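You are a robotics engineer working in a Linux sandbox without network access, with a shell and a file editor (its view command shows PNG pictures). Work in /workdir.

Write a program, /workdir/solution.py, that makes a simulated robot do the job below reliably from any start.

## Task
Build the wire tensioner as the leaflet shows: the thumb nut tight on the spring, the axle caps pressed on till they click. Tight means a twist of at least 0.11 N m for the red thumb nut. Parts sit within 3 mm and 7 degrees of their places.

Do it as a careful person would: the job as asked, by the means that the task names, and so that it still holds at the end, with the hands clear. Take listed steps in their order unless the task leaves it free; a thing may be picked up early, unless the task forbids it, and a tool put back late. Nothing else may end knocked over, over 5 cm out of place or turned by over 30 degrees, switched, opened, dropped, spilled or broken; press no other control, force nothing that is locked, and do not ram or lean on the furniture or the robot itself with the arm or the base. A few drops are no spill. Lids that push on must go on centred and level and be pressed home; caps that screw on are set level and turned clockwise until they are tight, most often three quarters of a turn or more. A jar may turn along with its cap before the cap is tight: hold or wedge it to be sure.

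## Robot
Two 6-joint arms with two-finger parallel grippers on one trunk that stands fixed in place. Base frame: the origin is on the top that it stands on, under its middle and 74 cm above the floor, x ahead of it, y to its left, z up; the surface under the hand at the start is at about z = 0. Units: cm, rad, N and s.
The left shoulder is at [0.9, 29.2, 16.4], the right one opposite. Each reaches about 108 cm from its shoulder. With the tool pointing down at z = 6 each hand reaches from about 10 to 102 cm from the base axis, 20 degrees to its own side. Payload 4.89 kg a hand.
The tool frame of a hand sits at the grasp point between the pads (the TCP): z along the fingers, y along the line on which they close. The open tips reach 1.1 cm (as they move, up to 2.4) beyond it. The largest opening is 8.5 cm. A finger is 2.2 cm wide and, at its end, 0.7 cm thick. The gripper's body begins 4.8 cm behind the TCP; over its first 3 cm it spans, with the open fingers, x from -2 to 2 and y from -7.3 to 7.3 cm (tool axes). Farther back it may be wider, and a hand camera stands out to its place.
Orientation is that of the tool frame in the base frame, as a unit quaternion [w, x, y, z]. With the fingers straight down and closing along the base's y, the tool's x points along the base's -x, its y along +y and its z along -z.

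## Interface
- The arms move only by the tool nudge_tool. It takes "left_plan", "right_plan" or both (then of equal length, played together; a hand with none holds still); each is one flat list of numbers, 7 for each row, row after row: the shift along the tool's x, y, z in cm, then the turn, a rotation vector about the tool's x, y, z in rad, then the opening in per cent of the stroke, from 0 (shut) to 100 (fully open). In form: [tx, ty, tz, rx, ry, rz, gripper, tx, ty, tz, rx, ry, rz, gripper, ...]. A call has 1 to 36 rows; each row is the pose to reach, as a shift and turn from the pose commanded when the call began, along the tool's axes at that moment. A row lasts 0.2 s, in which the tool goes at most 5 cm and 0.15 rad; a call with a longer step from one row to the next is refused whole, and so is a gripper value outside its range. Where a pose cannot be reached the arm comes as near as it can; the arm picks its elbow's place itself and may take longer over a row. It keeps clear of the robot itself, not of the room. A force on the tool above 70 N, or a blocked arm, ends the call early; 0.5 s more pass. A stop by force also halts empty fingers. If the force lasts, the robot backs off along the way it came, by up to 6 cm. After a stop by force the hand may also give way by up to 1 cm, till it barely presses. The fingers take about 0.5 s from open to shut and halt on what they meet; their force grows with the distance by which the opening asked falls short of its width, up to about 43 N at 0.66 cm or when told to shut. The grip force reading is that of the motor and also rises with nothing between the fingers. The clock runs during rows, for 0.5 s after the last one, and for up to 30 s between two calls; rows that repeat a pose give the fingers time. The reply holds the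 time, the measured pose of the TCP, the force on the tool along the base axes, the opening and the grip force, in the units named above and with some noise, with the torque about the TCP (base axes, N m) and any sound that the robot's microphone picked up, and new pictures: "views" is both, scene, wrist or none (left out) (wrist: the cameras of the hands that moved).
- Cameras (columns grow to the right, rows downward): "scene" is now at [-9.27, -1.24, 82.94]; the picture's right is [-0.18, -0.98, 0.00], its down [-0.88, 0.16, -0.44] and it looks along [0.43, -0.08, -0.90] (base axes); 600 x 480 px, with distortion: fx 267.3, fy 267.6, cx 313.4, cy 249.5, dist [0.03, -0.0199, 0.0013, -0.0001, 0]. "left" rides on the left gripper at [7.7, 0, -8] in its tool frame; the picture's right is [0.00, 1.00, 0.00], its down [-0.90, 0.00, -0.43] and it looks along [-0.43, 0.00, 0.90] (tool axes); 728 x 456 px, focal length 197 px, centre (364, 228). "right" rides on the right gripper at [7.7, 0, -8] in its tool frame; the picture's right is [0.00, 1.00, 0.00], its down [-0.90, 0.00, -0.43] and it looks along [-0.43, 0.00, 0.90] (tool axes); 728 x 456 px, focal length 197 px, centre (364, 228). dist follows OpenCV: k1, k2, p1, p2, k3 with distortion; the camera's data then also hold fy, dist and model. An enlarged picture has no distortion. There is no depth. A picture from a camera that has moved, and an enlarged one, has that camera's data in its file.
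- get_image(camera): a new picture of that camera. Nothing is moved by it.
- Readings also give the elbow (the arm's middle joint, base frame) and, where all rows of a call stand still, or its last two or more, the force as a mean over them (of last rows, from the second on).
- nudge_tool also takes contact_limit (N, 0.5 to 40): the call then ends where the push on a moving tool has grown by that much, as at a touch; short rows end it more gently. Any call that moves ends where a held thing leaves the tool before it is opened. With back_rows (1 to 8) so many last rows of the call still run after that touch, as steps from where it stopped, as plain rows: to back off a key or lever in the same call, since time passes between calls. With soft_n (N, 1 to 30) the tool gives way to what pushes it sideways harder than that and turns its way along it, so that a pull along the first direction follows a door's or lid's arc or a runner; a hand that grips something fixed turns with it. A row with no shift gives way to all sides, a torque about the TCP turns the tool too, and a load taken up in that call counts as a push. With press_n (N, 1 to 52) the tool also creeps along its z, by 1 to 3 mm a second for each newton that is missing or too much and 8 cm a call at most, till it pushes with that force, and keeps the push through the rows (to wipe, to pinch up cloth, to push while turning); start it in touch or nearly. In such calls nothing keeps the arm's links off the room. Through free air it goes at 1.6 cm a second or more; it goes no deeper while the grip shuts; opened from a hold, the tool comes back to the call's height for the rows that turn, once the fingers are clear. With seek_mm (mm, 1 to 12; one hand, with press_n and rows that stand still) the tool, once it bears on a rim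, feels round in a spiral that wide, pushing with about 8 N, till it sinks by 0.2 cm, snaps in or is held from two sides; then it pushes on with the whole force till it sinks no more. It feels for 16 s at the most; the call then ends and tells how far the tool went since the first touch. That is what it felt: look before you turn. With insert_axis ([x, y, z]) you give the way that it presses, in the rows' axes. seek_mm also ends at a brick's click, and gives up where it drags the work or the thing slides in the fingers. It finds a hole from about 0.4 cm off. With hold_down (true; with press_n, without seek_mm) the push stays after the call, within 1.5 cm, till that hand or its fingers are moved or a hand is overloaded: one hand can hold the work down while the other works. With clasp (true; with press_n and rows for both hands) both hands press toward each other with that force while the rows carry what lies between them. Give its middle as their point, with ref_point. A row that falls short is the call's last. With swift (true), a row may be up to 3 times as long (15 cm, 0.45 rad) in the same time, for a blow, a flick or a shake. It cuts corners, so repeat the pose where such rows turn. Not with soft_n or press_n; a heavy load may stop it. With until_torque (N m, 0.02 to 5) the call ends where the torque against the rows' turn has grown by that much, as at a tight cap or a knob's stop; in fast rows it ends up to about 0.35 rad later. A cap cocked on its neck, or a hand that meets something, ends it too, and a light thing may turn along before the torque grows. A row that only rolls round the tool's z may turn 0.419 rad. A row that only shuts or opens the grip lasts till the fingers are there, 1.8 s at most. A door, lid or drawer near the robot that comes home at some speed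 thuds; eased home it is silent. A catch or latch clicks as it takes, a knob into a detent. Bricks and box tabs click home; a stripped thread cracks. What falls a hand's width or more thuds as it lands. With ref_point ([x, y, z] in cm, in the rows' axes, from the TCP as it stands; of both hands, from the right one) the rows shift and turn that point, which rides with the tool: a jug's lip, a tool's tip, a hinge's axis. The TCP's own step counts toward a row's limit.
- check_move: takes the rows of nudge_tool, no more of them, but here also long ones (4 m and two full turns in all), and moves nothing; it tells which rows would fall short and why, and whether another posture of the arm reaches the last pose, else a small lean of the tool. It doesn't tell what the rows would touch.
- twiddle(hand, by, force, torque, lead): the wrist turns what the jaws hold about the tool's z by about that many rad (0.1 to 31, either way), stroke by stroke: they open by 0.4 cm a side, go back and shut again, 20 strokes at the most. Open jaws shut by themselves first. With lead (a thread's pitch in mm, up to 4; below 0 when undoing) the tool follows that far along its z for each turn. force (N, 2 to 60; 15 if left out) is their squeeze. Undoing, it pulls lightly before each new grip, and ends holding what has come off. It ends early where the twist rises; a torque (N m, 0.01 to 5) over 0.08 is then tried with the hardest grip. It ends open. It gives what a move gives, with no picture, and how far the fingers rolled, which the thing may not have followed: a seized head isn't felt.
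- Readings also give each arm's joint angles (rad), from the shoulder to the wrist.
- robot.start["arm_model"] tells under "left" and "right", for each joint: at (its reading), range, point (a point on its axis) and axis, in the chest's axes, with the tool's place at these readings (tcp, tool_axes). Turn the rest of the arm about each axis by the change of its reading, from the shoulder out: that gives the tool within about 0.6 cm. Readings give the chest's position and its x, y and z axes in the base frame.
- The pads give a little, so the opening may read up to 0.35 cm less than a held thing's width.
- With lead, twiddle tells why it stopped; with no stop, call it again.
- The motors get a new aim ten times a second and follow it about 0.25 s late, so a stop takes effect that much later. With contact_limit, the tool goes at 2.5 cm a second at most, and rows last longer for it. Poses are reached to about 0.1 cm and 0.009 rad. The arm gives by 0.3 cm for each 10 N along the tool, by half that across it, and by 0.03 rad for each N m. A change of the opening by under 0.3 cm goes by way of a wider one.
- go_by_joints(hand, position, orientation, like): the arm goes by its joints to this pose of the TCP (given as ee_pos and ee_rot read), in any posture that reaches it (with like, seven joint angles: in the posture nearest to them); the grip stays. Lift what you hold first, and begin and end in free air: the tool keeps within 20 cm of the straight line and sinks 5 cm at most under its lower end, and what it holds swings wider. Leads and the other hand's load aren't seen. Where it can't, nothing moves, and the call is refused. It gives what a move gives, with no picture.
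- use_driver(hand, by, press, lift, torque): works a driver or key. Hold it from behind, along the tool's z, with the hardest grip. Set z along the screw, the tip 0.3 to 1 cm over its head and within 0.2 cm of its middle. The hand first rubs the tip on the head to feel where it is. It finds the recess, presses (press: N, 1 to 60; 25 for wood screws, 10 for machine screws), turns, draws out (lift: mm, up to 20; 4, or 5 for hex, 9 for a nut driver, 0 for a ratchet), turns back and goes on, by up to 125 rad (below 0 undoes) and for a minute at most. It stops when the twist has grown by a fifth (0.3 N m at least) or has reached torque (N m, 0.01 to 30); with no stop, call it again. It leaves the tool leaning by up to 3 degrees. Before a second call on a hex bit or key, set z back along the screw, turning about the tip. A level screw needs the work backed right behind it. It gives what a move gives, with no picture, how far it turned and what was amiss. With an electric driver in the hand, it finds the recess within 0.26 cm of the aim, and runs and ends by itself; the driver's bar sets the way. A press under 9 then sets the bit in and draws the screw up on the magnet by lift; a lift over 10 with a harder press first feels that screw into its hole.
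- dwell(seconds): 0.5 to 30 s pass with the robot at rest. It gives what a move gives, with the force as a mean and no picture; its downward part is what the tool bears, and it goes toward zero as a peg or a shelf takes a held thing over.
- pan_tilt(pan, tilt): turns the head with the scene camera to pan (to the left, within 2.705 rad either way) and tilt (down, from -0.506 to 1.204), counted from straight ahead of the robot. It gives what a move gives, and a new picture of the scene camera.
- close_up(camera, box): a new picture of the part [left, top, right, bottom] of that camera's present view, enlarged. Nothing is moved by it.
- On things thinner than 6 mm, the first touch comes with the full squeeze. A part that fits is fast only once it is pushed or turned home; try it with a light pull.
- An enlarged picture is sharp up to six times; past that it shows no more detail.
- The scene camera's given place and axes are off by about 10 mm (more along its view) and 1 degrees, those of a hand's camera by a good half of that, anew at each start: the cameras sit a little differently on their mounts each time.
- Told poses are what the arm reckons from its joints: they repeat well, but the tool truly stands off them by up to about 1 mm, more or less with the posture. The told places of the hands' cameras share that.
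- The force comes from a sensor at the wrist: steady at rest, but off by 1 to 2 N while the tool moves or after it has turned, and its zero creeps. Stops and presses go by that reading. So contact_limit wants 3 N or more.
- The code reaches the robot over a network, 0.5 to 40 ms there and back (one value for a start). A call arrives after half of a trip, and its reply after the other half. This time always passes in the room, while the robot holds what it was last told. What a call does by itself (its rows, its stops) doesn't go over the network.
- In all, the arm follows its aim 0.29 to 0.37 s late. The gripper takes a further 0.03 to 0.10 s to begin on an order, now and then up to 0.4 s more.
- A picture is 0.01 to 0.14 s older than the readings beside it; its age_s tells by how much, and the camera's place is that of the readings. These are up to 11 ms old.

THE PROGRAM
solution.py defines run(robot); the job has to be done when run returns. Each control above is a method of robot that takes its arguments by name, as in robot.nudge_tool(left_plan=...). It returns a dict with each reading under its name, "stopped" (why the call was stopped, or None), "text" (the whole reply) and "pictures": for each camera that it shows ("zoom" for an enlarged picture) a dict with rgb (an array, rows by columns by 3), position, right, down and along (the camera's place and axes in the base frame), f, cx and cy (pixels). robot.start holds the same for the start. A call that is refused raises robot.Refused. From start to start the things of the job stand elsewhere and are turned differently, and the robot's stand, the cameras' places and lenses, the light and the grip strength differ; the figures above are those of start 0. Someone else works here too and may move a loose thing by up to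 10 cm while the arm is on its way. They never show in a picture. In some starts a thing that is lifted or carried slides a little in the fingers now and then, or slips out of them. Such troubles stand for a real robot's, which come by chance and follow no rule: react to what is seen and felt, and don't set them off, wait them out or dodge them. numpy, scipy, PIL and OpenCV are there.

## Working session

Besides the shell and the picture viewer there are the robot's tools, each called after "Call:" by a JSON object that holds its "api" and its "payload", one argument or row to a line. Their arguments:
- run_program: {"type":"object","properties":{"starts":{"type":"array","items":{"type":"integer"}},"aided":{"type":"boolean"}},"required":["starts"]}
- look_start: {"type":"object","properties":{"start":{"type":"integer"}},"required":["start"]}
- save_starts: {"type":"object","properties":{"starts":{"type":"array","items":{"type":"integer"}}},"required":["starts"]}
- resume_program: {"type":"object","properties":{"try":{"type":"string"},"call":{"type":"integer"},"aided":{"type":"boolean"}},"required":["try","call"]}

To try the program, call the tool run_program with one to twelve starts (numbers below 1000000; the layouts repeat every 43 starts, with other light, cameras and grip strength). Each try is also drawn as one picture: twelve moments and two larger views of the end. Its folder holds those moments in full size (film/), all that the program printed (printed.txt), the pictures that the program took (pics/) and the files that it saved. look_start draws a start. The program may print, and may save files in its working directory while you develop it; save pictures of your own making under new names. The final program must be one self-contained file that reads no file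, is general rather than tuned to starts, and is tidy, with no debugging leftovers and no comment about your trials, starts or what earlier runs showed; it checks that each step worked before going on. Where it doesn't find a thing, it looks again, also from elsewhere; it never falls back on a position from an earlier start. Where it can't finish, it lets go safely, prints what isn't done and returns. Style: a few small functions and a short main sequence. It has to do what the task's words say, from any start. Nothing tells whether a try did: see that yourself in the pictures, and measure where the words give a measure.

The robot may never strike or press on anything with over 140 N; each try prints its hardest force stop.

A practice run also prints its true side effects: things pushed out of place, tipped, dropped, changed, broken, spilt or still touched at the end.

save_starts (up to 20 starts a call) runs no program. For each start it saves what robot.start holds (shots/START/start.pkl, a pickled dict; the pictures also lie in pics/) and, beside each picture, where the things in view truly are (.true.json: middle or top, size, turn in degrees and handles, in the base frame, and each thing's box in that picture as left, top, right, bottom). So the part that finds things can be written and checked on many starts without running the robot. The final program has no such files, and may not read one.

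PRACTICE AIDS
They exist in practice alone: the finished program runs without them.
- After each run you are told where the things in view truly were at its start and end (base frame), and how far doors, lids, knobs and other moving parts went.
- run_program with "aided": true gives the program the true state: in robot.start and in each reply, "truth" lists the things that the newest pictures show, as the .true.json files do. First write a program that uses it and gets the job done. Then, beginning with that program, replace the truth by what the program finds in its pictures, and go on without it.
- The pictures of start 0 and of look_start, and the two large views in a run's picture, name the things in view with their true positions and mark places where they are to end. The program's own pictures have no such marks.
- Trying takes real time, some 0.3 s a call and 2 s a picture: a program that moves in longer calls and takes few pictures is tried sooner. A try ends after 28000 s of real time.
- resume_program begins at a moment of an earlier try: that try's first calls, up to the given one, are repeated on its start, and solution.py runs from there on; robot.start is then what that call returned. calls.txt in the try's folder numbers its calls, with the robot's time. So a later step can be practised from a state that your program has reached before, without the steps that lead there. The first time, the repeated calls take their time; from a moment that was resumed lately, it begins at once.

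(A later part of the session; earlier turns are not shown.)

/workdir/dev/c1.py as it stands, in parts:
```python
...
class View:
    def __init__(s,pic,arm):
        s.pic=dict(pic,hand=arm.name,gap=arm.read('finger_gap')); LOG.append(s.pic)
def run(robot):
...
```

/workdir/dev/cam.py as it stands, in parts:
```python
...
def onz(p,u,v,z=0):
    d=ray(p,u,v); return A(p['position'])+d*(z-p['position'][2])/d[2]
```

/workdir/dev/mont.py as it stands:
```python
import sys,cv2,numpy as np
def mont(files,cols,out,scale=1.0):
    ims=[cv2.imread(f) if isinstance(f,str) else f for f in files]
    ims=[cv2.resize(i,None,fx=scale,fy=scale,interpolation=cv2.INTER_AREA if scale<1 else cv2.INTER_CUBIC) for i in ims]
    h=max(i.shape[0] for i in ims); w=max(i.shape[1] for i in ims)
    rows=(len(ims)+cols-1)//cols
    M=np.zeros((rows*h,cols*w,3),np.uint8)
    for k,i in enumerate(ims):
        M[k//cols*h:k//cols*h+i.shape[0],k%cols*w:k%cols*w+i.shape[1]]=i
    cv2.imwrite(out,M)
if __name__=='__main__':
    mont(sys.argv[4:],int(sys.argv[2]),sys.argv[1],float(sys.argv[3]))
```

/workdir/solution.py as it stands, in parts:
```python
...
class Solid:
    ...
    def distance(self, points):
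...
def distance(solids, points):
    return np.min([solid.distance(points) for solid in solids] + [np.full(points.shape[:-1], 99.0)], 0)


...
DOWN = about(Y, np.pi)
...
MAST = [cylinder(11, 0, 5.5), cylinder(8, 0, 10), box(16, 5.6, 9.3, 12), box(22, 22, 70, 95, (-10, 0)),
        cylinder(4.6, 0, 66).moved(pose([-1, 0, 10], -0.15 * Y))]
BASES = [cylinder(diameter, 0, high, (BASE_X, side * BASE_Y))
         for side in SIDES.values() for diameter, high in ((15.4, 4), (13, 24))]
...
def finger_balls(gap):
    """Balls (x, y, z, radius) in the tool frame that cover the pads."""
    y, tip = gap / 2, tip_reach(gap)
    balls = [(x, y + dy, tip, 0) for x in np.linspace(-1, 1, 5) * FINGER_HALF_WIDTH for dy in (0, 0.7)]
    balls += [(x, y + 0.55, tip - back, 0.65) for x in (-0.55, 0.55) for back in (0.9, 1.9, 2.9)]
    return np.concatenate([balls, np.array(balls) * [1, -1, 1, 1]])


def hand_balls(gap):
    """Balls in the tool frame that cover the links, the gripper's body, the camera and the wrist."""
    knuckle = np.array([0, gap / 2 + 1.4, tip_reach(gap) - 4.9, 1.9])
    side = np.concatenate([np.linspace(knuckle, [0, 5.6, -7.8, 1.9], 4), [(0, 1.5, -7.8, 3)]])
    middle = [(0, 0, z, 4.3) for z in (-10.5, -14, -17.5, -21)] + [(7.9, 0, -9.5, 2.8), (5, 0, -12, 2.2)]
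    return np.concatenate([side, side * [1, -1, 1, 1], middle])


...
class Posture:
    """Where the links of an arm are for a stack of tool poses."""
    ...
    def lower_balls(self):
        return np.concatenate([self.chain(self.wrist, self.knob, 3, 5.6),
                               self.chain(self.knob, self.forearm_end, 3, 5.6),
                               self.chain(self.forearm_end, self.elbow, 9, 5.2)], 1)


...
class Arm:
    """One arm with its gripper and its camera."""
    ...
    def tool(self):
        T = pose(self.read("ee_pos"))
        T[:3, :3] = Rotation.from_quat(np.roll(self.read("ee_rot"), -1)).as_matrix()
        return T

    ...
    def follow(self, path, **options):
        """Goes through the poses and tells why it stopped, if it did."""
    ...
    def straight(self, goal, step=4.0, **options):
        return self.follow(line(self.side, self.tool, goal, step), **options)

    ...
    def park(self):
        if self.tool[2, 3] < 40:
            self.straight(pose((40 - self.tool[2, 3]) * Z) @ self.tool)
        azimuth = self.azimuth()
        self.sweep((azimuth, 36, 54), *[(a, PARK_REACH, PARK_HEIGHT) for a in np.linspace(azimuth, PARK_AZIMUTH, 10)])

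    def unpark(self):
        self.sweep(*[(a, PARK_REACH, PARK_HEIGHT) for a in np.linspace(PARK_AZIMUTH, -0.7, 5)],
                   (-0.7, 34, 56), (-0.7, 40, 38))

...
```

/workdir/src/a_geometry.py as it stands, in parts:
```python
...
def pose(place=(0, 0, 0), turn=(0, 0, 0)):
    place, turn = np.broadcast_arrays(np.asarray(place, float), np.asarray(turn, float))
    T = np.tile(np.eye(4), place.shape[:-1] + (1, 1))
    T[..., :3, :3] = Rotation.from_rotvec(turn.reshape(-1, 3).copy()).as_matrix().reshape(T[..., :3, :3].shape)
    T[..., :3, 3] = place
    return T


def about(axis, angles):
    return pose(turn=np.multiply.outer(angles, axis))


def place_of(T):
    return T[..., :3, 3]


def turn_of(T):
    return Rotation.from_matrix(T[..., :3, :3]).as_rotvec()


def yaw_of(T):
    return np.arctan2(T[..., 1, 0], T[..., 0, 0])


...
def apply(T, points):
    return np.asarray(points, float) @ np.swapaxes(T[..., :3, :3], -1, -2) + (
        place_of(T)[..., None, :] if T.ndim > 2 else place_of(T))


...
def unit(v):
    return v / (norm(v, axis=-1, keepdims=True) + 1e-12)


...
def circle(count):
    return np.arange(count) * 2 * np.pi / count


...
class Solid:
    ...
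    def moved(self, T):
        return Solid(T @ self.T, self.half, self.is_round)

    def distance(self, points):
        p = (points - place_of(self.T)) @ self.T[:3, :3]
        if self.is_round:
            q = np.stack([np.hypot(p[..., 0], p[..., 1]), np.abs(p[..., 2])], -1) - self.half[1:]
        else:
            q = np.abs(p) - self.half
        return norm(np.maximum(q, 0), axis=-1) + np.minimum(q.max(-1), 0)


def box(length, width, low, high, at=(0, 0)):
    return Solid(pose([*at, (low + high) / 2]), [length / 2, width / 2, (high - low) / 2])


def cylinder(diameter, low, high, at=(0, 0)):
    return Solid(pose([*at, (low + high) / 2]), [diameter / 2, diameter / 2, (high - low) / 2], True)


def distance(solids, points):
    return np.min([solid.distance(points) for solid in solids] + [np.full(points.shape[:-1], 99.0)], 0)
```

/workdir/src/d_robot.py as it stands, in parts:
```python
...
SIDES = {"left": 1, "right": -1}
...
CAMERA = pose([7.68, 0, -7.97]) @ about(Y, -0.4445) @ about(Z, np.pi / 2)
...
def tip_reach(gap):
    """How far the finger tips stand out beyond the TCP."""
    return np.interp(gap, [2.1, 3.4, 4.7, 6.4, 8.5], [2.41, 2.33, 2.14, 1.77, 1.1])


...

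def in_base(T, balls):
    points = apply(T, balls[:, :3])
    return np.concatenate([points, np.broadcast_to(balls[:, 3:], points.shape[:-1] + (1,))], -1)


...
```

View /workdir/dev/a.png

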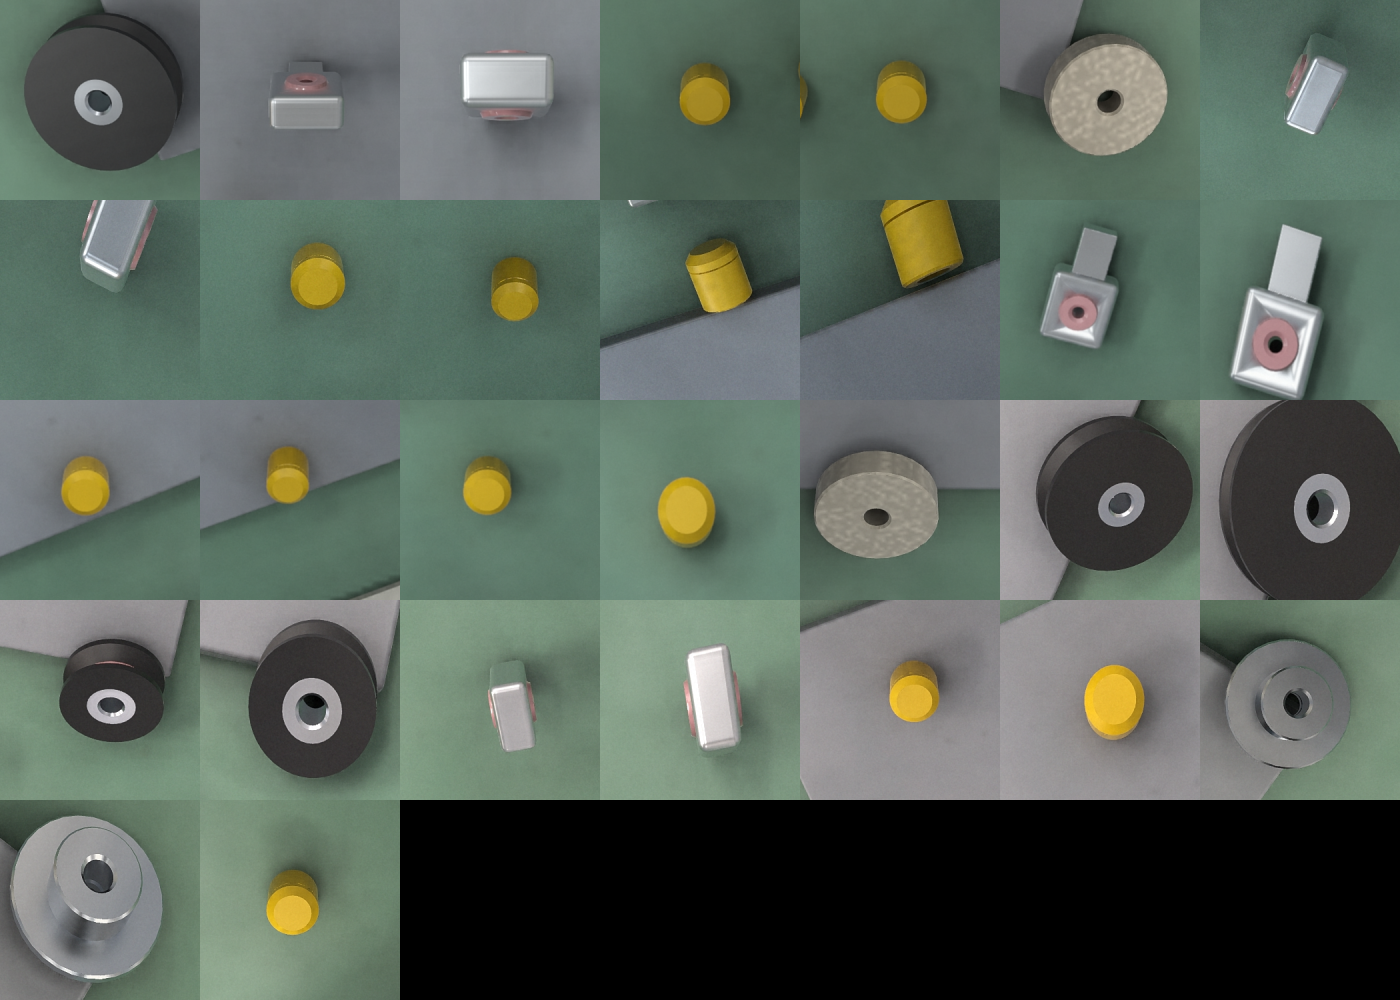

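View /workdir/dev/b.png

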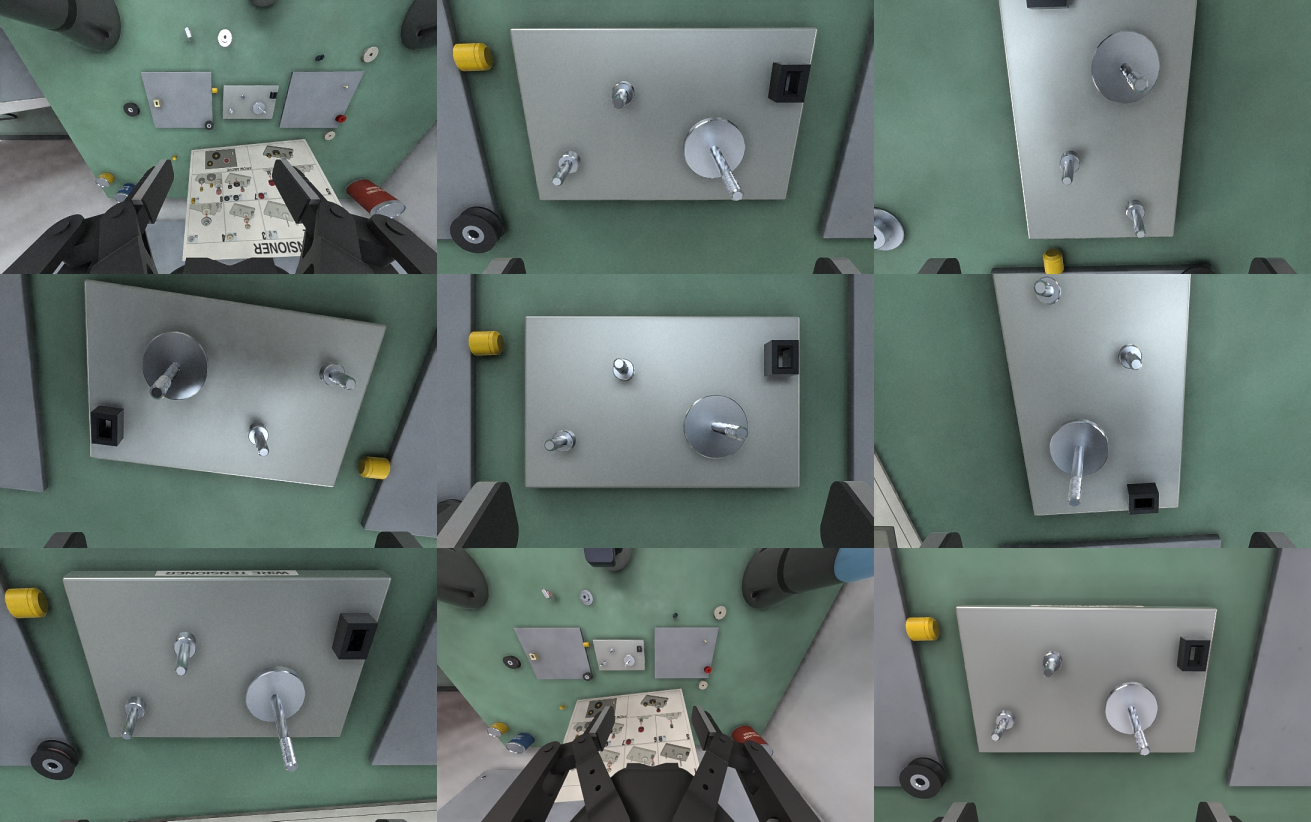

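```bash
cd /workdir; cat > src/b_fitting.py <<'E'

# ---------------------------------------------------------------- fitting shapes to pictures

class View:
    """A picture of a hand camera, with the camera's pose."""

    def __init__(self, picture, arm):
        self.arm, self.gap = arm, arm.read("finger_gap")
        self.rgb = picture["rgb"].astype(np.float32)
        self.f, self.centre = picture["f"], np.array([picture["cx"], picture["cy"]]) - 0.5
        self.told = pose(picture["position"])
        self.told[:3, :3] = Rotation.from_matrix(np.array([picture[k] for k in ("right", "down", "along")]).T).as_matrix()
        self.tool = self.told @ inv(CAMERA)
        self.slopes = {}

    @property
    def camera(self):
        return self.told @ self.arm.mount

    def project(self, points, camera=None):
        camera = self.camera if camera is None else camera
        local = (points - place_of(camera)) @ camera[:3, :3]
        return self.centre + self.f * local[..., :2] / np.maximum(local[..., 2:], 0.1)

    def scale(self, point):
        """Pixels for each cm at a point."""
        return self.f / max((point - place_of(self.camera)) @ self.camera[:3, 2], 1.0)

    def shows(self, points, solids=()):
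        """Which points are in the picture, and hidden neither by the gripper nor by the solids."""
        pixels = self.project(points)
        seen = ((pixels > 2) & (pixels < np.array(self.rgb.shape[1::-1]) - 3)).all(-1)
        gripper = [solid.moved(self.tool) for solid in gripper_solids(self.gap)]
        return seen & ~hidden(points, place_of(self.camera), [*gripper, *solids])

    def slope(self, pixels, normals, blur):
        """How strong an edge runs across the normals at the pixels, from 0 to 1."""
        blur = max(0.8, 2 ** (round(2 * np.log2(blur)) / 2))
        if blur not in self.slopes:
            light = np.sqrt(cv2.GaussianBlur(self.rgb, (0, 0), blur) + 4)
            grey = light.mean(2, keepdims=True)
            light = (grey + 2 * (light - grey)) * blur
            self.slopes[blur] = [cv2.Sobel(light, -1, *order, ksize=1) for order in ((1, 0), (0, 1))]
        dx, dy = (sample(image, pixels) for image in self.slopes[blur])
        across = norm(dx * normals[..., :1] + dy * normals[..., 1:], axis=-1)
        along = norm(dx * normals[..., 1:] - dy * normals[..., :1], axis=-1)
        strength = np.maximum(across - along, 0)
        return strength / (strength + 1.0)


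def sample(image, pixels):
    flat = pixels.reshape(-1, pixels.shape[-2], 2).astype(np.float32)
    return cv2.remap(image, flat, None, cv2.INTER_LINEAR).reshape(pixels.shape[:-1] + (-1,))


def hidden(points, eye, solids):
    """Which points have a solid between them and the eye."""
    blocked = np.zeros(len(points), bool)
    for solid in solids:
        blocked |= solid.cuts(points, eye)
    return blocked


class Shape:
    """Solids, and further circles drawn on them, whose edges a picture shows."""

    def __init__(self, solids, rings=(), marks=(), spacing=0.12):
        self.solids, self.spacing = list(solids), spacing
        pieces = [self.ring(pose(z * Z), diameter / 2) for diameter, z in rings]
        for solid in [*solids, *marks]:
            for end in (-1, 1):
                pieces += [self.ring(solid.T @ pose(end * solid.half * Z), solid.half[0])] if solid.is_round else [
                    self.edge(solid.T, solid.half * np.roll([-1, end, other], k), solid.half * np.roll([1, end, other], k))
                    for other in (-1, 1) for k in range(3)]
        self.fixed = np.concatenate(pieces)

    def ring(self, T, radius):
        angles = circle(max(12, int(2 * np.pi * radius / self.spacing)))
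        outward = np.stack([np.cos(angles), np.sin(angles), 0 * angles], 1)
        return np.stack([apply(T, radius * outward), np.cross(Z, outward) @ T[:3, :3].T], 1)

    def edge(self, T, start, end):
        count = max(1, int(norm(end - start) / self.spacing))
        points = apply(T, start + np.outer((np.arange(count) + 0.5) / count, end - start))
        return np.stack([points, np.tile(T[:3, :3] @ unit(end - start), (count, 1))], 1)

    def outline(self, T, view, others=()):
        """The edge points that the view shows of the shape at T, and their directions, in its own frame."""
        eye, pieces = apply(inv(T), place_of(view.camera)), [self.fixed]
        for solid in self.solids:
            x, y, _ = apply(inv(solid.T), eye)
            if solid.is_round and np.hypot(x, y) > 1.5 * solid.half[0]:
                for angle in np.arctan2(y, x) + np.array([-1, 1]) * np.arccos(solid.half[0] / np.hypot(x, y)):
                    flank = solid.half * [np.cos(angle), np.sin(angle), 1]
                    pieces.append(self.edge(solid.T, flank * [1, 1, -1], flank))
        edges = np.concatenate(pieces)
        edges = edges[~hidden(edges[:, 0], eye, self.solids)]
        edges = edges[view.shows(apply(T, edges[:, 0]), others)]
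        return edges[:, 0], edges[:, 1]


def drawn(shape, T, view, others):
    """The shape's edge points in its own frame, their pixels and their normals in the picture."""
    points, directions = shape.outline(T, view, others)
    pixels = view.project(apply(T, points))
    ahead = unit(view.project(apply(T, points + 0.01 * directions)) - pixels)
    return points, pixels, ahead[:, ::-1] * [1, -1]


def match(shape, T, views, blur, shifts=np.zeros((1, 3)), others=()):
    """How well the shape's edges lie on the views' edges, for each shift of the pose."""
    total, count = np.zeros(len(shifts)), 10
    for view in views:
        points, _, normals = drawn(shape, T, view, others)
        every = max(1, int(blur / shape.spacing))
        if len(points):
            pixels = view.project(apply(T, points[::every]) + shifts[:, None])
            total += every * view.slope(pixels, normals[::every], blur * view.scale(place_of(T))).sum(1)
            count += every * len(points[::every])
    return total / count


def nearest_edges(shape, T, view, reach, others):
    """Edge points of the shape, each with the picture's edge nearest to it and a weight."""
    points, pixels, normals = drawn(shape, T, view, others)
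    if not len(points):
        return points, pixels, normals, np.zeros(0)
    reach = max(reach * view.scale(place_of(T)), 2.5)
    steps = np.linspace(-reach, reach, 17)
    strength = view.slope(pixels[:, None] + steps[:, None] * normals[:, None], normals[:, None], reach / 5)
    before, at, after = strength[:, :-2], strength[:, 1:-1], strength[:, 2:]
    peaks = at * (at >= before) * (at > after) * (1 - 0.6 * (steps[1:-1] / reach) ** 2)
    best = np.arange(len(points)), peaks.argmax(1)
    between = 0.5 * (after[best] - before[best]) / np.maximum(2 * at[best] - before[best] - after[best], 1e-6)
    offsets = steps[1:-1][best[1]] + np.clip(between, -0.5, 0.5) * (steps[1] - steps[0])
    return points, pixels + offsets[:, None] * normals, normals / reach, peaks[best]


def refine(shape, views, model, spread, reaches, others=()):
    """Fits model(numbers) -> (pose, camera mount or None) to the edges; spread is each number's prior."""
    spread = np.asarray(spread, float)
    numbers = np.zeros(len(spread))
    for reach in reaches:
        T, mount = model(numbers)
        if mount is not None:
            views[0].arm.mount = mount
        found = [nearest_edges(shape, T, view, reach, others) for view in views]
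        weights = np.concatenate([edges[3] for edges in found])

        def misses(numbers):
            T, mount = model(numbers)
            return np.concatenate([
                ((view.project(apply(T, points), None if mount is None else view.told @ mount) - pixels) * normals).sum(1)
                for view, (points, pixels, normals, _) in zip(views, found)])

        miss = misses(numbers)
        slopes = np.stack([(misses(numbers + step) - miss) / 1e-4 for step in 1e-4 * np.eye(len(numbers))], 1)
        change = np.zeros(len(numbers))
        for width in (1.0, 0.5, 0.3, 0.3):
            weighted = slopes.T * weights / (1 + ((miss + slopes @ change) / width) ** 2) ** 2
            change = -np.linalg.solve(weighted @ slopes + np.diag(spread ** -2), weighted @ miss + numbers / spread ** 2)
        numbers += change
    return model(numbers)


def narrowing(reach):
    return np.geomspace(reach, 0.05, 7)


def fit(shape, T, views, reach, spread=(1, 1, 1, 0.5, 0.5, 0.5), frame=np.eye(4), others=()):
    """Refines a pose; spread tells how freely it may shift along and turn about the frame's axes."""
    pivot = frame.copy()
    pivot[:3, 3] = place_of(T)
    free = np.flatnonzero(spread)

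    def model(numbers):
        move = np.zeros(6)
        move[free] = numbers
        return pivot @ pose(move[:3], move[3:]) @ inv(pivot) @ T, None

    return refine(shape, views, model, np.asarray(spread)[free], narrowing(reach), others)[0]

E
python3 - <<'E'
s=open('/workdir/src/a_geometry.py').read()
s=s.replace('''        return norm(np.maximum(q, 0), axis=-1) + np.minimum(q.max(-1), 0)
''','''        return norm(np.maximum(q, 0), axis=-1) + np.minimum(q.max(-1), 0)

    def cuts(self, points, eye):
        """Which of the lines from the points to the eye pass through the solid."""
        start, half = (points - place_of(self.T)) @ self.T[:3, :3], self.half - 0.01
        way = (eye - points) @ self.T[:3, :3] + 1e-9
        crossings = np.sort([(-half - start) / way, (half - start) / way], 0)
        enter, leave = np.maximum(crossings[0].max(-1), 0), np.minimum(crossings[1].min(-1), 1)
        if not self.is_round:
            return enter < leave
        nearest = np.clip(-(start * way)[:, :2].sum(1) / (way[:, :2] ** 2).sum(1), enter, leave)
        return (enter < leave) & (norm(start[:, :2] + nearest[:, None] * way[:, :2], axis=1) < half[0])
''')
open('/workdir/src/a_geometry.py','w').write(s)
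s=open('/workdir/src/d_robot.py').read()
s=s.replace('''def in_base(''','''def gripper_solids(gap):
    """What of the gripper hides things from its camera, in the tool frame."""
    y, tip = gap / 2, tip_reach(gap)
    return [box(4.4, 8, -14, -4.6)] + [solid for side in (-1, 1) for solid in (
        box(2.4, 1.3, tip - 4, tip + 0.1, (0, side * (y + 0.65))), box(4.0, 4.5, -9, tip - 3.7, (0, side * (y + 1.75))))]


def in_base(''')
open('/workdir/src/d_robot.py','w').write(s)
E
cat > dev/off.py <<'E'
import pickle,sys,glob,time
sys.path.insert(0,'/workdir/dev')
for f in sorted(glob.glob('/workdir/src/*.py')): exec(compile(open(f).read(),f,'exec'))
from mont import mont
np.set_printoptions(precision=3,suppress=True,linewidth=170)
class FakeArm:
    def __init__(s,name): s.name=name; s.mount=np.eye(4); s.gap=8.5; s.side=SIDES[name]
    def read(s,w): return s.gap
def load(path):
    L,T=pickle.load(open(path,'rb')); arms={n:FakeArm(n) for n in SIDES}; V=[]
    for p in L:
        a=arms[p['hand']]; a.gap=p['gap']; v=View(p,a); v.tag=p.get('tag'); v.truth=p.get('truth'); v.pic=p; V.append(v)
    return V,T,arms
def overlay(v,items,crop=None,size=300,up=1):
    im=cv2.cvtColor(v.rgb.astype(np.uint8),cv2.COLOR_RGB2BGR)
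    if crop is not None:
        c=v.project(np.array(crop[0],float)); r=crop[1]*v.scale(np.array(crop[0],float)); up=size/(2*r); o=c-r
        im=cv2.warpAffine(im,np.array([[up,0,-o[0]*up],[0,up,-o[1]*up]]),(size,size),flags=cv2.INTER_CUBIC)
    else:
        o=np.zeros(2); im=cv2.warpAffine(im,np.array([[up,0,0],[0,up,0]],float),(int(728*up),int(456*up)),flags=cv2.INTER_CUBIC)
    for sh,T in items:
        for q in (drawn(sh,T,v,())[1]-o)*up: cv2.circle(im,(int(q[0]*16),int(q[1]*16)),12,(255,0,255),-1,cv2.LINE_AA,4)
    return im
def ray(v,u,w): return v.camera[:3,:3]@np.array([*(np.array([u,w])-v.centre)/v.f,1])
def tri(obs):
    M=np.zeros((3,3));b=np.zeros(3)
    for v,u,w in obs:
        d=unit(ray(v,u,w)); P=np.eye(3)-np.outer(d,d); M+=P;b+=P@place_of(v.camera)
    return np.linalg.solve(M,b)
E
cat > dev/m1.py <<'E'
exec(open('/workdir/dev/off.py').read())
V,T,arms=load('runs/006_start7/log.pkl')
P=[v for v in V if v.tag=='plate' and v.arm.name=='left']
def o(k,u,w): # montage coords -> view
    i=k+1; return (P[k],(u-437*(i%3))/.6,(w-274*(i//3))/.6)
rect=Shape([box(16,10,0,1.2)],spacing=.3)
T0=pose([27,-1,0],-np.pi/2*Z)
def model(n): return pose([n[0],n[1],0])@T0@about(Z,n[2]), pose(n[3:6],n[6:9])
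Tp,m=refine(rect,P,model,[1,1,.1,1,1,1,.02,.02,.02],[1.5,1.2,1,.8,.6,.4,.3,.2,.1,.1,.05,.05]); arms['left'].mount=m
print(place_of(Tp),yaw_of(Tp),place_of(m),turn_of(m))
for n,ob in dict(stud=[o(0,736,194),o(3,742,432),o(5,291,764),o(4,1075,497)],ax1=[o(0,620,97),o(5,181,670),o(4,1134,362),o(3,620,367)],ax2=[o(0,557,180),o(3,549,445),o(5,127,733)],seat=[o(0,715,148),o(3,715,427),o(5,275,696),o(4,1079,447)],sock=[o(0,796,82),o(3,787,356),o(5,359,641)]).items():
    print(n,apply(inv(Tp),tri(ob)))
mont([overlay(v,[(rect,Tp)]) for v in P[:2]+P[4:]],2,'dev/a.png',.9)
E
python3 dev/m1.py
```

```text
[26.98  -0.922  0.   ] -1.5703014070308585 [-0.388  0.258  1.747] [-0.007 -0.    -0.001]
stud [-2.949  1.341  7.779]
ax1 [ 2.201 -1.805  4.331]
ax2 [5.602 2.121 4.49 ]
seat [-2.975  1.359  1.778]
sock [-6.579 -2.514  3.048]
```

View /workdir/dev/a.png

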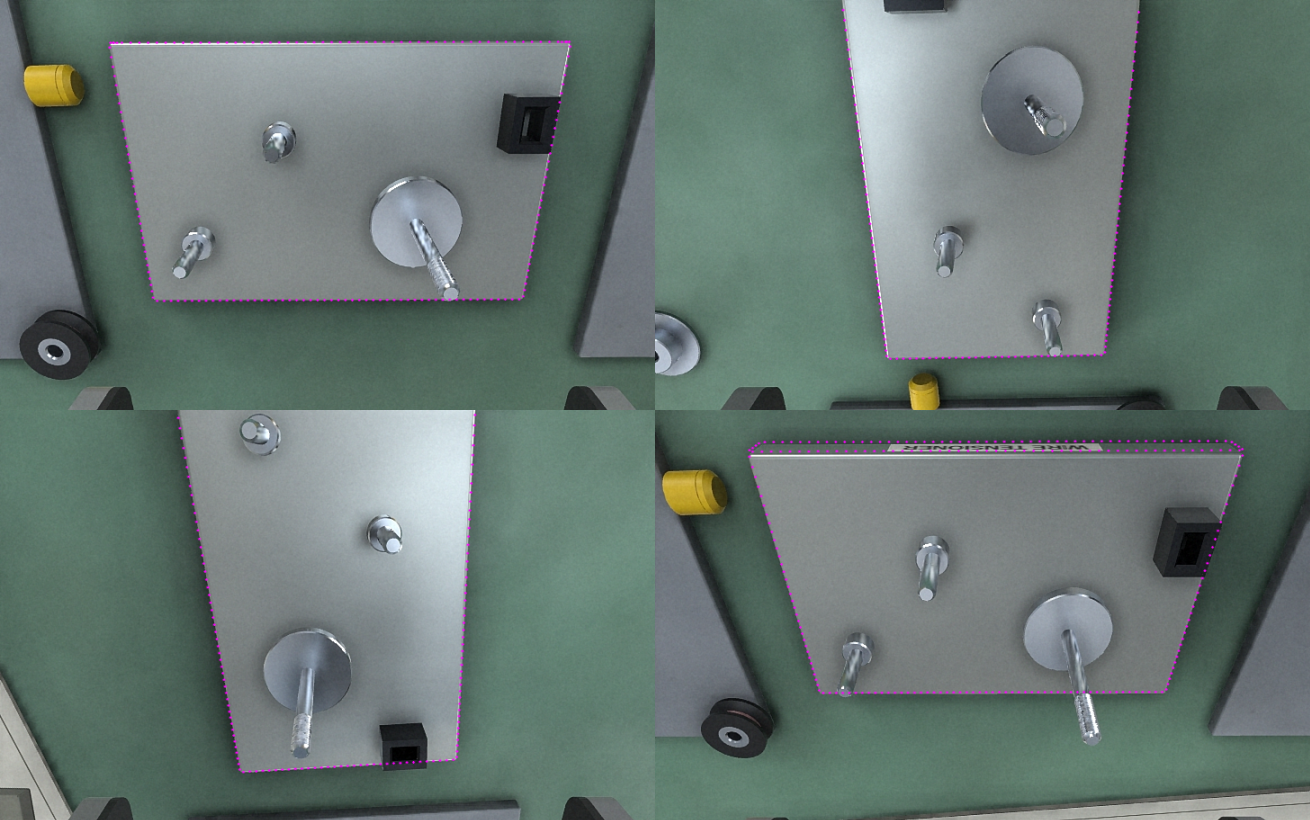

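```bash
cd /workdir; cat > dev/m2.py <<'E'
exec(open('/workdir/dev/off.py').read())
D=dict(h=1.2,sx=-3.0,sy=1.4,sd=3.6,sh=1.7,pd=.6,ph=8.2,ax=2.2,ay=-1.8,bx=5.6,by=2.1,cd=1.1,ch=1.8,ad=.6,ah=4.4,kx=-6.6,ky=-2.5,kw=1.5,kl=2.0,kh=3.0,hw=.8,hl=1.3,L=16,W=10,td=.45)
def make(D,sp=.15):
    d=type('d',(),D)
    S=[box(d.L,d.W,0,d.h),cylinder(d.sd,d.h,d.sh,(d.sx,d.sy)),cylinder(d.pd,d.sh,d.ph-.07,(d.sx,d.sy)),box(d.kw,d.kl,d.h,d.kh,(d.kx,d.ky))]
    for at in((d.ax,d.ay),(d.bx,d.by)): S+=[cylinder(d.cd,d.h,d.ch,at),cylinder(d.ad,d.ch,d.ah,at)]
    return Shape(S,marks=[box(d.hw,d.hl,d.h+.1,d.kh,(d.kx,d.ky))],spacing=sp)
sets=[];cal={}
for s in(0,7,11,17):
    V,T,arms=load(f'runs/006_start{s}/log.pkl')
    c=[t for t in T if t['name']=='tensioner plate'][0]['centre']
    for n in SIDES:
        P=[v for v in V if v.tag=='plate' and v.arm.name==n]
        T0=pose([c[0],c[1],0],-np.pi/2*Z)
        def model(n): return pose([n[0],n[1],0])@T0@about(Z,n[2]), pose(n[3:6],n[6:9])
        Tp,m=refine(make(D,.3),P,model,[1,1,.1,1,1,1,.02,.02,.02],[1.5,1.2,1,.8,.6,.4,.3,.2,.1,.1,.05,.05]); arms[n].mount=m
        print(s,n,place_of(Tp-T0),round(yaw_of(Tp)+np.pi/2,4),place_of(m),turn_of(m),match(make(D),Tp,P,.03))
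        sets.append([P,Tp]); cal[s,n]=m
pickle.dump(cal,open('dev/cal.pkl','wb'))
def score(D): 
    sh=make(D); return np.mean([match(sh,Tp,P,.025)[0]*sum(len(sh.outline(Tp,v)[0]) for v in P[:1]) for P,Tp in sets[::2]+sets[3:4]])
for it in range(2):
    for k in D:
        g=D[k]+(np.arange(-4,5)*.05 if it==0 else np.arange(-3,4)*.02)
        sc=[score({**D,k:x}) for x in g]; D[k]=round(float(g[np.argmax(sc)]),3)
    print(D,score(D),flush=True)
    for st in sets:
        P,T0=st; m0=P[0].arm.mount
        def model(n): return pose([n[0],n[1],0])@T0@about(Z,n[2]), m0@pose(n[3:6],n[6:9])
        st[1],P[0].arm.mount=refine(make(D),P,model,[1,1,.1,1,1,1,.02,.02,.02],[.2,.1,.05,.05])
sh=make(D)
P,Tp=sets[2]
mont([overlay(v,[(sh,Tp)],(apply(Tp,c),r),330) for v in (P[0],P[2],P[5]) for c,r in(([-3,1.4,4.5],3.2),([2.2,-1.8,3],1.6),([5.6,2.1,3],1.6),([-6.6,-2.5,2.5],1.6))],4,'dev/a.png')
E
time python3 dev/m2.py
```

```text
0 left [0.035 0.005 0.   ] 0.0005 [-0.194  0.042  0.123] [-0.001  0.003 -0.004] [0.46]
0 right [0.097 0.055 0.   ] -0.0062 [ 0.051 -0.077  0.146] [-0.002 -0.007 -0.005] [0.44]
7 left [-0.022  0.075  0.   ] -0.0001 [-0.398  0.22   1.74 ] [-0.009 -0.     0.   ] [0.427]
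7 right [-0.128  0.062  0.   ] -0.0043 [ 0.175 -0.298 -1.724] [-0.01   0.006  0.003] [0.477]
11 left [0.033 0.026 0.   ] -0.0037 [ 0.336  0.445 -1.253] [-0.     0.004  0.003] [0.44]
11 right [0.018 0.135 0.   ] -0.0019 [ 0.571 -0.387  0.644] [ 0.001  0.002 -0.001] [0.433]
17 left [0.022 0.002 0.   ] 0.0003 [-0.309  0.06  -0.409] [-0.002 -0.002  0.002] [0.453]
17 right [-0.037 -0.087  0.   ] -0.0021 [ 0.124 -0.141  0.833] [0.006 0.002 0.001] [0.447]
{'h': 1.2, 'sx': -3.0, 'sy': 1.4, 'sd': 3.6, 'sh': 1.8, 'pd': 0.45, 'ph': 8.05, 'ax': 2.2, 'ay': -1.85, 'bx': 5.6, 'by': 2.2, 'cd': 1.1, 'ch': 2.0, 'ad': 0.55, 'ah': 4.55, 'kx': -6.6, 'ky': -2.5, 'kw': 1.35, 'kl': 1.85, 'kh': 2.85, 'hw': 0.8, 'hl': 1.5, 'L': 16.0, 'W': 10.0, 'td': 0.25} 477.31995085348643
{'h': 1.2, 'sx': -3.0, 'sy': 1.38, 'sd': 3.6, 'sh': 1.82, 'pd': 0.45, 'ph': 7.99, 'ax': 2.2, 'ay': -1.83, 'bx': 5.6, 'by': 2.22, 'cd': 1.12, 'ch': 2.0, 'ad': 0.53, 'ah': 4.55, 'kx': -6.58, 'ky': -2.44, 'kw': 1.39, 'kl': 1.85, 'kh': 2.85, 'hw': 0.8, 'hl': 1.5, 'L': 16.0, 'W': 10.0, 'td': 0.19} 488.01719598691807
real	1m16.177s
user	1m13.435s
sys	0m2.907s
```

View /workdir/dev/a.png

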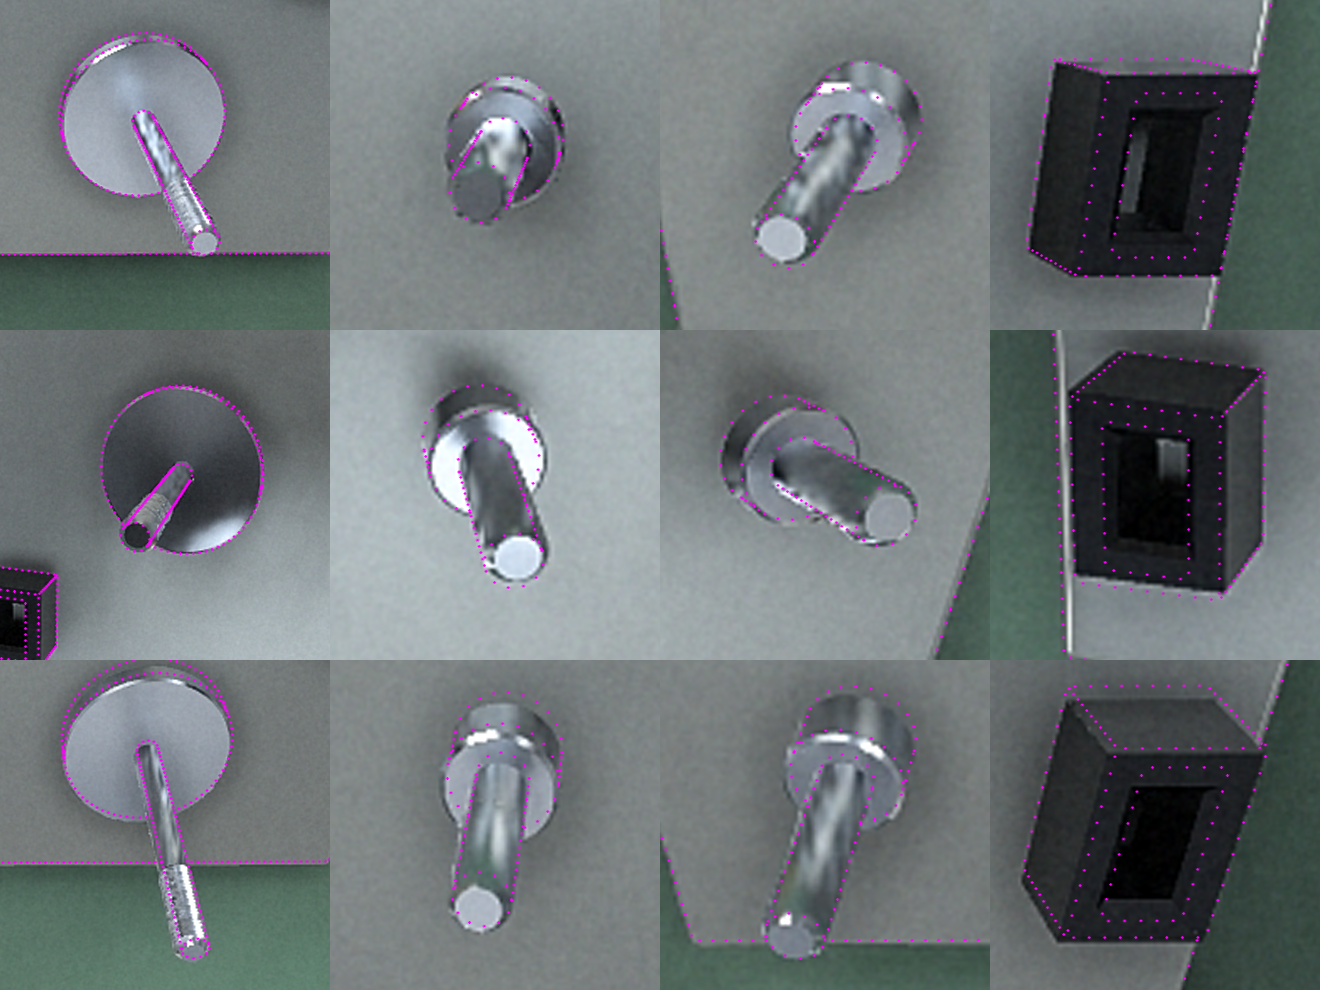

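```bash
cd /workdir; cat > dev/spy.py <<'E'
import pickle,time
LOG=[]; TRUTH={}; LOGF=open('log.txt','w')
np.set_printoptions(precision=3,suppress=True,linewidth=170)
def say(*a): print(*a,file=LOGF,flush=True)
_View=View
class View(_View):
    def __init__(s,pic,arm):
        s.pic=dict(pic,hand=arm.name,gap=arm.read('finger_gap'),mount=arm.mount.copy(),n=len(LOG)); LOG.append(s.pic); _View.__init__(s,pic,arm)
class Spy:
    def __init__(s,robot): s.robot=robot; s.n=0; s.note(robot.start)
    def note(s,r):
        for t in r.get('truth') or []: TRUTH[(t['name'],tuple(t['centre']))]=t
    def __getattr__(s,n):
        if n in('start','Refused'): return getattr(s.robot,n)
        def f(**k):
            r=getattr(s.robot,n)(**k); s.note(r); s.n+=1
            if r.get('stopped'): say('   STOP',s.n,n,r['stopped'][:150])
            return r
        return f
def dump(): pickle.dump((LOG,list(TRUTH.values())),open('log.pkl','wb'))
E
cat > dev/c2.py <<'E'
def run(robot):
    spy=Spy(robot)
    arms=[Arm(spy,n) for n in SIDES]
    for a in arms: a.park()
    spy.get_image(camera='scene')
    for a in arms:
        a.unpark()
        a.straight(pose([27,-a.side*10,32])@DOWN); a.view().pic['tag']='over'
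        pl=[t for t in TRUTH.values() if t['name']=='tensioner plate'][0]['centre']; PL=pose([*pl[:2],0],-np.pi/2*Z); pl=np.array([*pl[:2],1.5])
        for yaw,pitch,roll,dx in((0,0,0,2),(-1.6,0,0,2),(-3,0,0,2),(0,.45,0,-2),(1.5,0,0,2),(0,-.3,0,3)):
            T=pose(pl)@about(Z,a.side*yaw)@DOWN@about(Y,pitch)@pose([-dx,0,-12.5])
            a.straight(T); a.view(pl,8.5).pic['tag']='plate'
        if a.side>0:
          for yaw,pitch in((0,-.3),(-1.57,-.5),(1.57,-.4),(-3.1,0)):
            a.straight(pose(pl+14*Z)@about(Z,yaw)@DOWN)
            a.straight(pose(pl+[0,0,10.5])@about(Z,yaw)@DOWN@about(Y,pitch)@pose([3,0,0]))
            a.view(pl,8.5).pic['tag']='plate2'
            for c,r in(([-3,1.4,5],3.6),([2.2,-1.8,3],2),([5.6,2.1,3],2),([-6.6,-2.5,2.5],2)): a.view(apply(PL,c),r).pic['tag']='plate2'
        a.straight(pose(pl+[0,0,16])@DOWN)
        for t in list(TRUTH.values()):
            c=np.array(t['centre'])
            if t['size'][0]>5 or (c[1]>0)==(a.side>0): continue
            n=0
            for yaw in np.array([0,2.2,-2.2,1.1,-1.1,3.1]):
                T=pose(c)@about(Z,yaw)@DOWN@pose([1,0,-(5.5 if n else 10)])
                hb=hand_balls(8.5)
                obs=MAST+BASES+[box(18,12,0,8.5).moved(PL),box(30,50,0,27,(pl[0]+33,pl[1]))]
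                P=Posture(a.side,T[None]); B=np.concatenate([in_base(T,hb),in_base(T,finger_balls(8.5)),P.lower_balls()[0]])
                if not P.possible[0] or (distance(obs,B[:,:3])-B[:,3]).min()<0.3 or n>2: continue
                n+=1
                U=T.copy(); U[2,3]=14
                a.straight(U); a.straight(T); v=a.view(c,2.5); v.pic['tag']=t['name']; v.pic['truth']=t; a.straight(U)
            a.straight(pose(pl+[0,0,16])@DOWN)
        G=pose(pl+[0,0,12])@DOWN
        a.straight(G)
        for k in range(5): a.straight(G); say('same',place_of(a.tool-G),turn_of(a.tool@inv(G)))
        for k in range(4): a.follow([a.tool]); say('hold',place_of(a.tool-G))
        for k in range(4): a.reply=spy.dwell(seconds=.5); say('dwell',place_of(a.tool-G))
        for k in range(6):
            G=pose(-.3*Z)@G; a.follow([G]*4); say('step',place_of(a.tool-G),turn_of(a.tool@inv(G)))
        a.park()
    dump()
E
cat src/*.py dev/spy.py dev/c2.py > solution.py
```

```text
(no output)
```

Call:
{"api": "run_program", "payload": {
  "starts": [11,7],
  "aided": true
}}

```text
start 11: the program ran to its end; ended at 386 s after 236 calls; force stops 0; side effects: none; picture: runs/007_start11/film.png
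truly, at the start (base frame, cm): felt pad middle [26.9, 35.9, 1.1], turned 101.0 degrees; felt pad middle [35.1, 24.3, 1.3], turned 111.0 degrees; pressure disc middle [13.5, 15.9, 0.6], turned 73.0 degrees; brake spring middle [17.6, 3.0, 0.9], turned 68.0 degrees; large wire pulley middle [23.6, -22.9, 1.4], turned -102.0 degrees; small wire pulley middle [2.5, -15.7, 0.6], turned 11.0 degrees; wire guide middle [34.2, -30.3, 0.5], turned -108.0 degrees; red thumb nut middle [37.0, 9.8, 0.7], turned -2.0 degrees; axle cap middle [36.3, -13.7, 1.6], turned 137.0 degrees; axle cap middle [25.8, -29.4, 0.8], turned 175.0 degrees; tensioner leaflet middle [52.5, 3.1, 13.3], turned -89.0 degrees; pulley board middle [29.1, -16.0, 1.1], turned -91.0 degrees; varnish tin middle [64.0, 57.0, 6.0], turned -78.0 degrees; grease tin middle [66.0, -46.0, 3.0], turned -78.0 degrees; flux tin middle [59.0, -54.0, 1.8], turned -78.0 degrees; brake board middle [27.0, 25.5, 0.8], turned -90.0 degrees
truly, at the end (base frame, cm): felt pad middle [26.9, 35.9, 1.1], turned 101.0 degrees; felt pad middle [35.1, 24.3, 1.3], turned 111.0 degrees; pressure disc middle [13.5, 15.9, 0.6], turned 73.0 degrees; brake spring middle [17.6, 3.0, 0.9], turned 68.0 degrees; large wire pulley middle [23.6, -22.9, 1.4], turned -102.0 degrees; small wire pulley middle [2.5, -15.7, 0.6], turned 11.0 degrees; wire guide middle [34.2, -30.3, 0.5], turned -108.0 degrees; red thumb nut middle [37.0, 9.8, 0.7], turned -2.0 degrees; axle cap middle [36.3, -13.7, 1.6], turned 137.0 degrees; axle cap middle [25.8, -29.4, 0.8], turned 175.0 degrees

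start 7: the program crashed; ended at 279 s after 174 calls; force stops 0; side effects: none; picture: runs/007_start7/film.png
truly, at the start (base frame, cm): felt pad middle [14.6, 29.9, 0.5], turned 73.0 degrees; felt pad middle [38.5, 29.0, 0.5], turned 4.0 degrees; pressure disc middle [10.9, -8.8, 0.6], turned -128.0 degrees; brake spring middle [15.3, 16.6, 0.9], turned -25.0 degrees; large wire pulley middle [29.2, -38.6, 0.6], turned 124.0 degrees; small wire pulley middle [34.3, -13.6, 1.4], turned 109.0 degrees; wire guide middle [10.7, -17.5, 1.8], turned -68.0 degrees; red thumb nut middle [32.0, 29.3, 1.5], turned -57.0 degrees; axle cap middle [48.1, -27.8, 0.8], turned 8.0 degrees; axle cap middle [23.4, -11.5, 0.7], turned 2.0 degrees; tensioner leaflet middle [51.9, 1.1, 13.3], turned -83.0 degrees; tensioner plate middle [27.0, -1.0, 4.1], turned -90.0 degrees; flux tin middle [59.0, -59.0, 1.8], turned -78.0 degrees; grease tin middle [66.0, -51.0, 3.0], turned -78.0 degrees; brake board middle [27.0, 20.5, 0.8], turned -90.0 degrees; pulley board middle [27.0, -22.5, 1.1], turned -90.0 degrees
truly, at the end (base frame, cm): felt pad middle [14.6, 29.9, 0.5], turned 73.0 degrees; felt pad middle [38.5, 29.0, 0.5], turned 4.0 degrees; pressure disc middle [10.9, -8.8, 0.6], turned -128.0 degrees; brake spring middle [15.3, 16.6, 0.9], turned -25.0 degrees; large wire pulley middle [29.2, -38.6, 0.6], turned 124.0 degrees; small wire pulley middle [34.3, -13.6, 1.4], turned 109.0 degrees; wire guide middle [10.7, -17.5, 1.8], turned -68.0 degrees; red thumb nut middle [32.0, 29.3, 1.5], turned -57.0 degrees; axle cap middle [48.1, -27.8, 0.8], turned 8.0 degrees; axle cap middle [23.4, -11.5, 0.7], turned 2.0 degrees; brake board middle [27.0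, 20.5, 0.8], turned -90.0 degrees; tensioner plate middle [27.0, -1.0, 4.1], turned -90.0 degrees
Traceback (most recent call last):
  File "solution.py", line 540, in run
    a.straight(U); a.straight(T); v=a.view(c,2.5); v.pic['tag']=t['name']; v.pic['truth']=t; a.straight(U)
    ~~~~~~~~~~^^^
  File "solution.py", line 450, in straight
    return self.follow(line(self.side, self.tool, goal, step), **options)
           ~~~~~~~~~~~^^^^^^^^^^^^^^^^^^^^^^^^^^^^^^^^^^^^^^^^^^^^^^^^^^^
  File "solution.py", line 444, in follow
    self.reply = self.robot.nudge_tool(**self.rows(path[first:first + 20]), **options)
                 ~~~~~~~~~~~~~~~~~~~~~^^^^^^^^^^^^^^^^^^^^^^^^^^^^^^^^^^^^^^^^^^^^^^^^
  File "solution.py", line 504, in f
    r=getattr(s.robot,n)(**k); s.note(r); s.n+=1
Refused: row 1 steps farther than a row can; nothing moved
```

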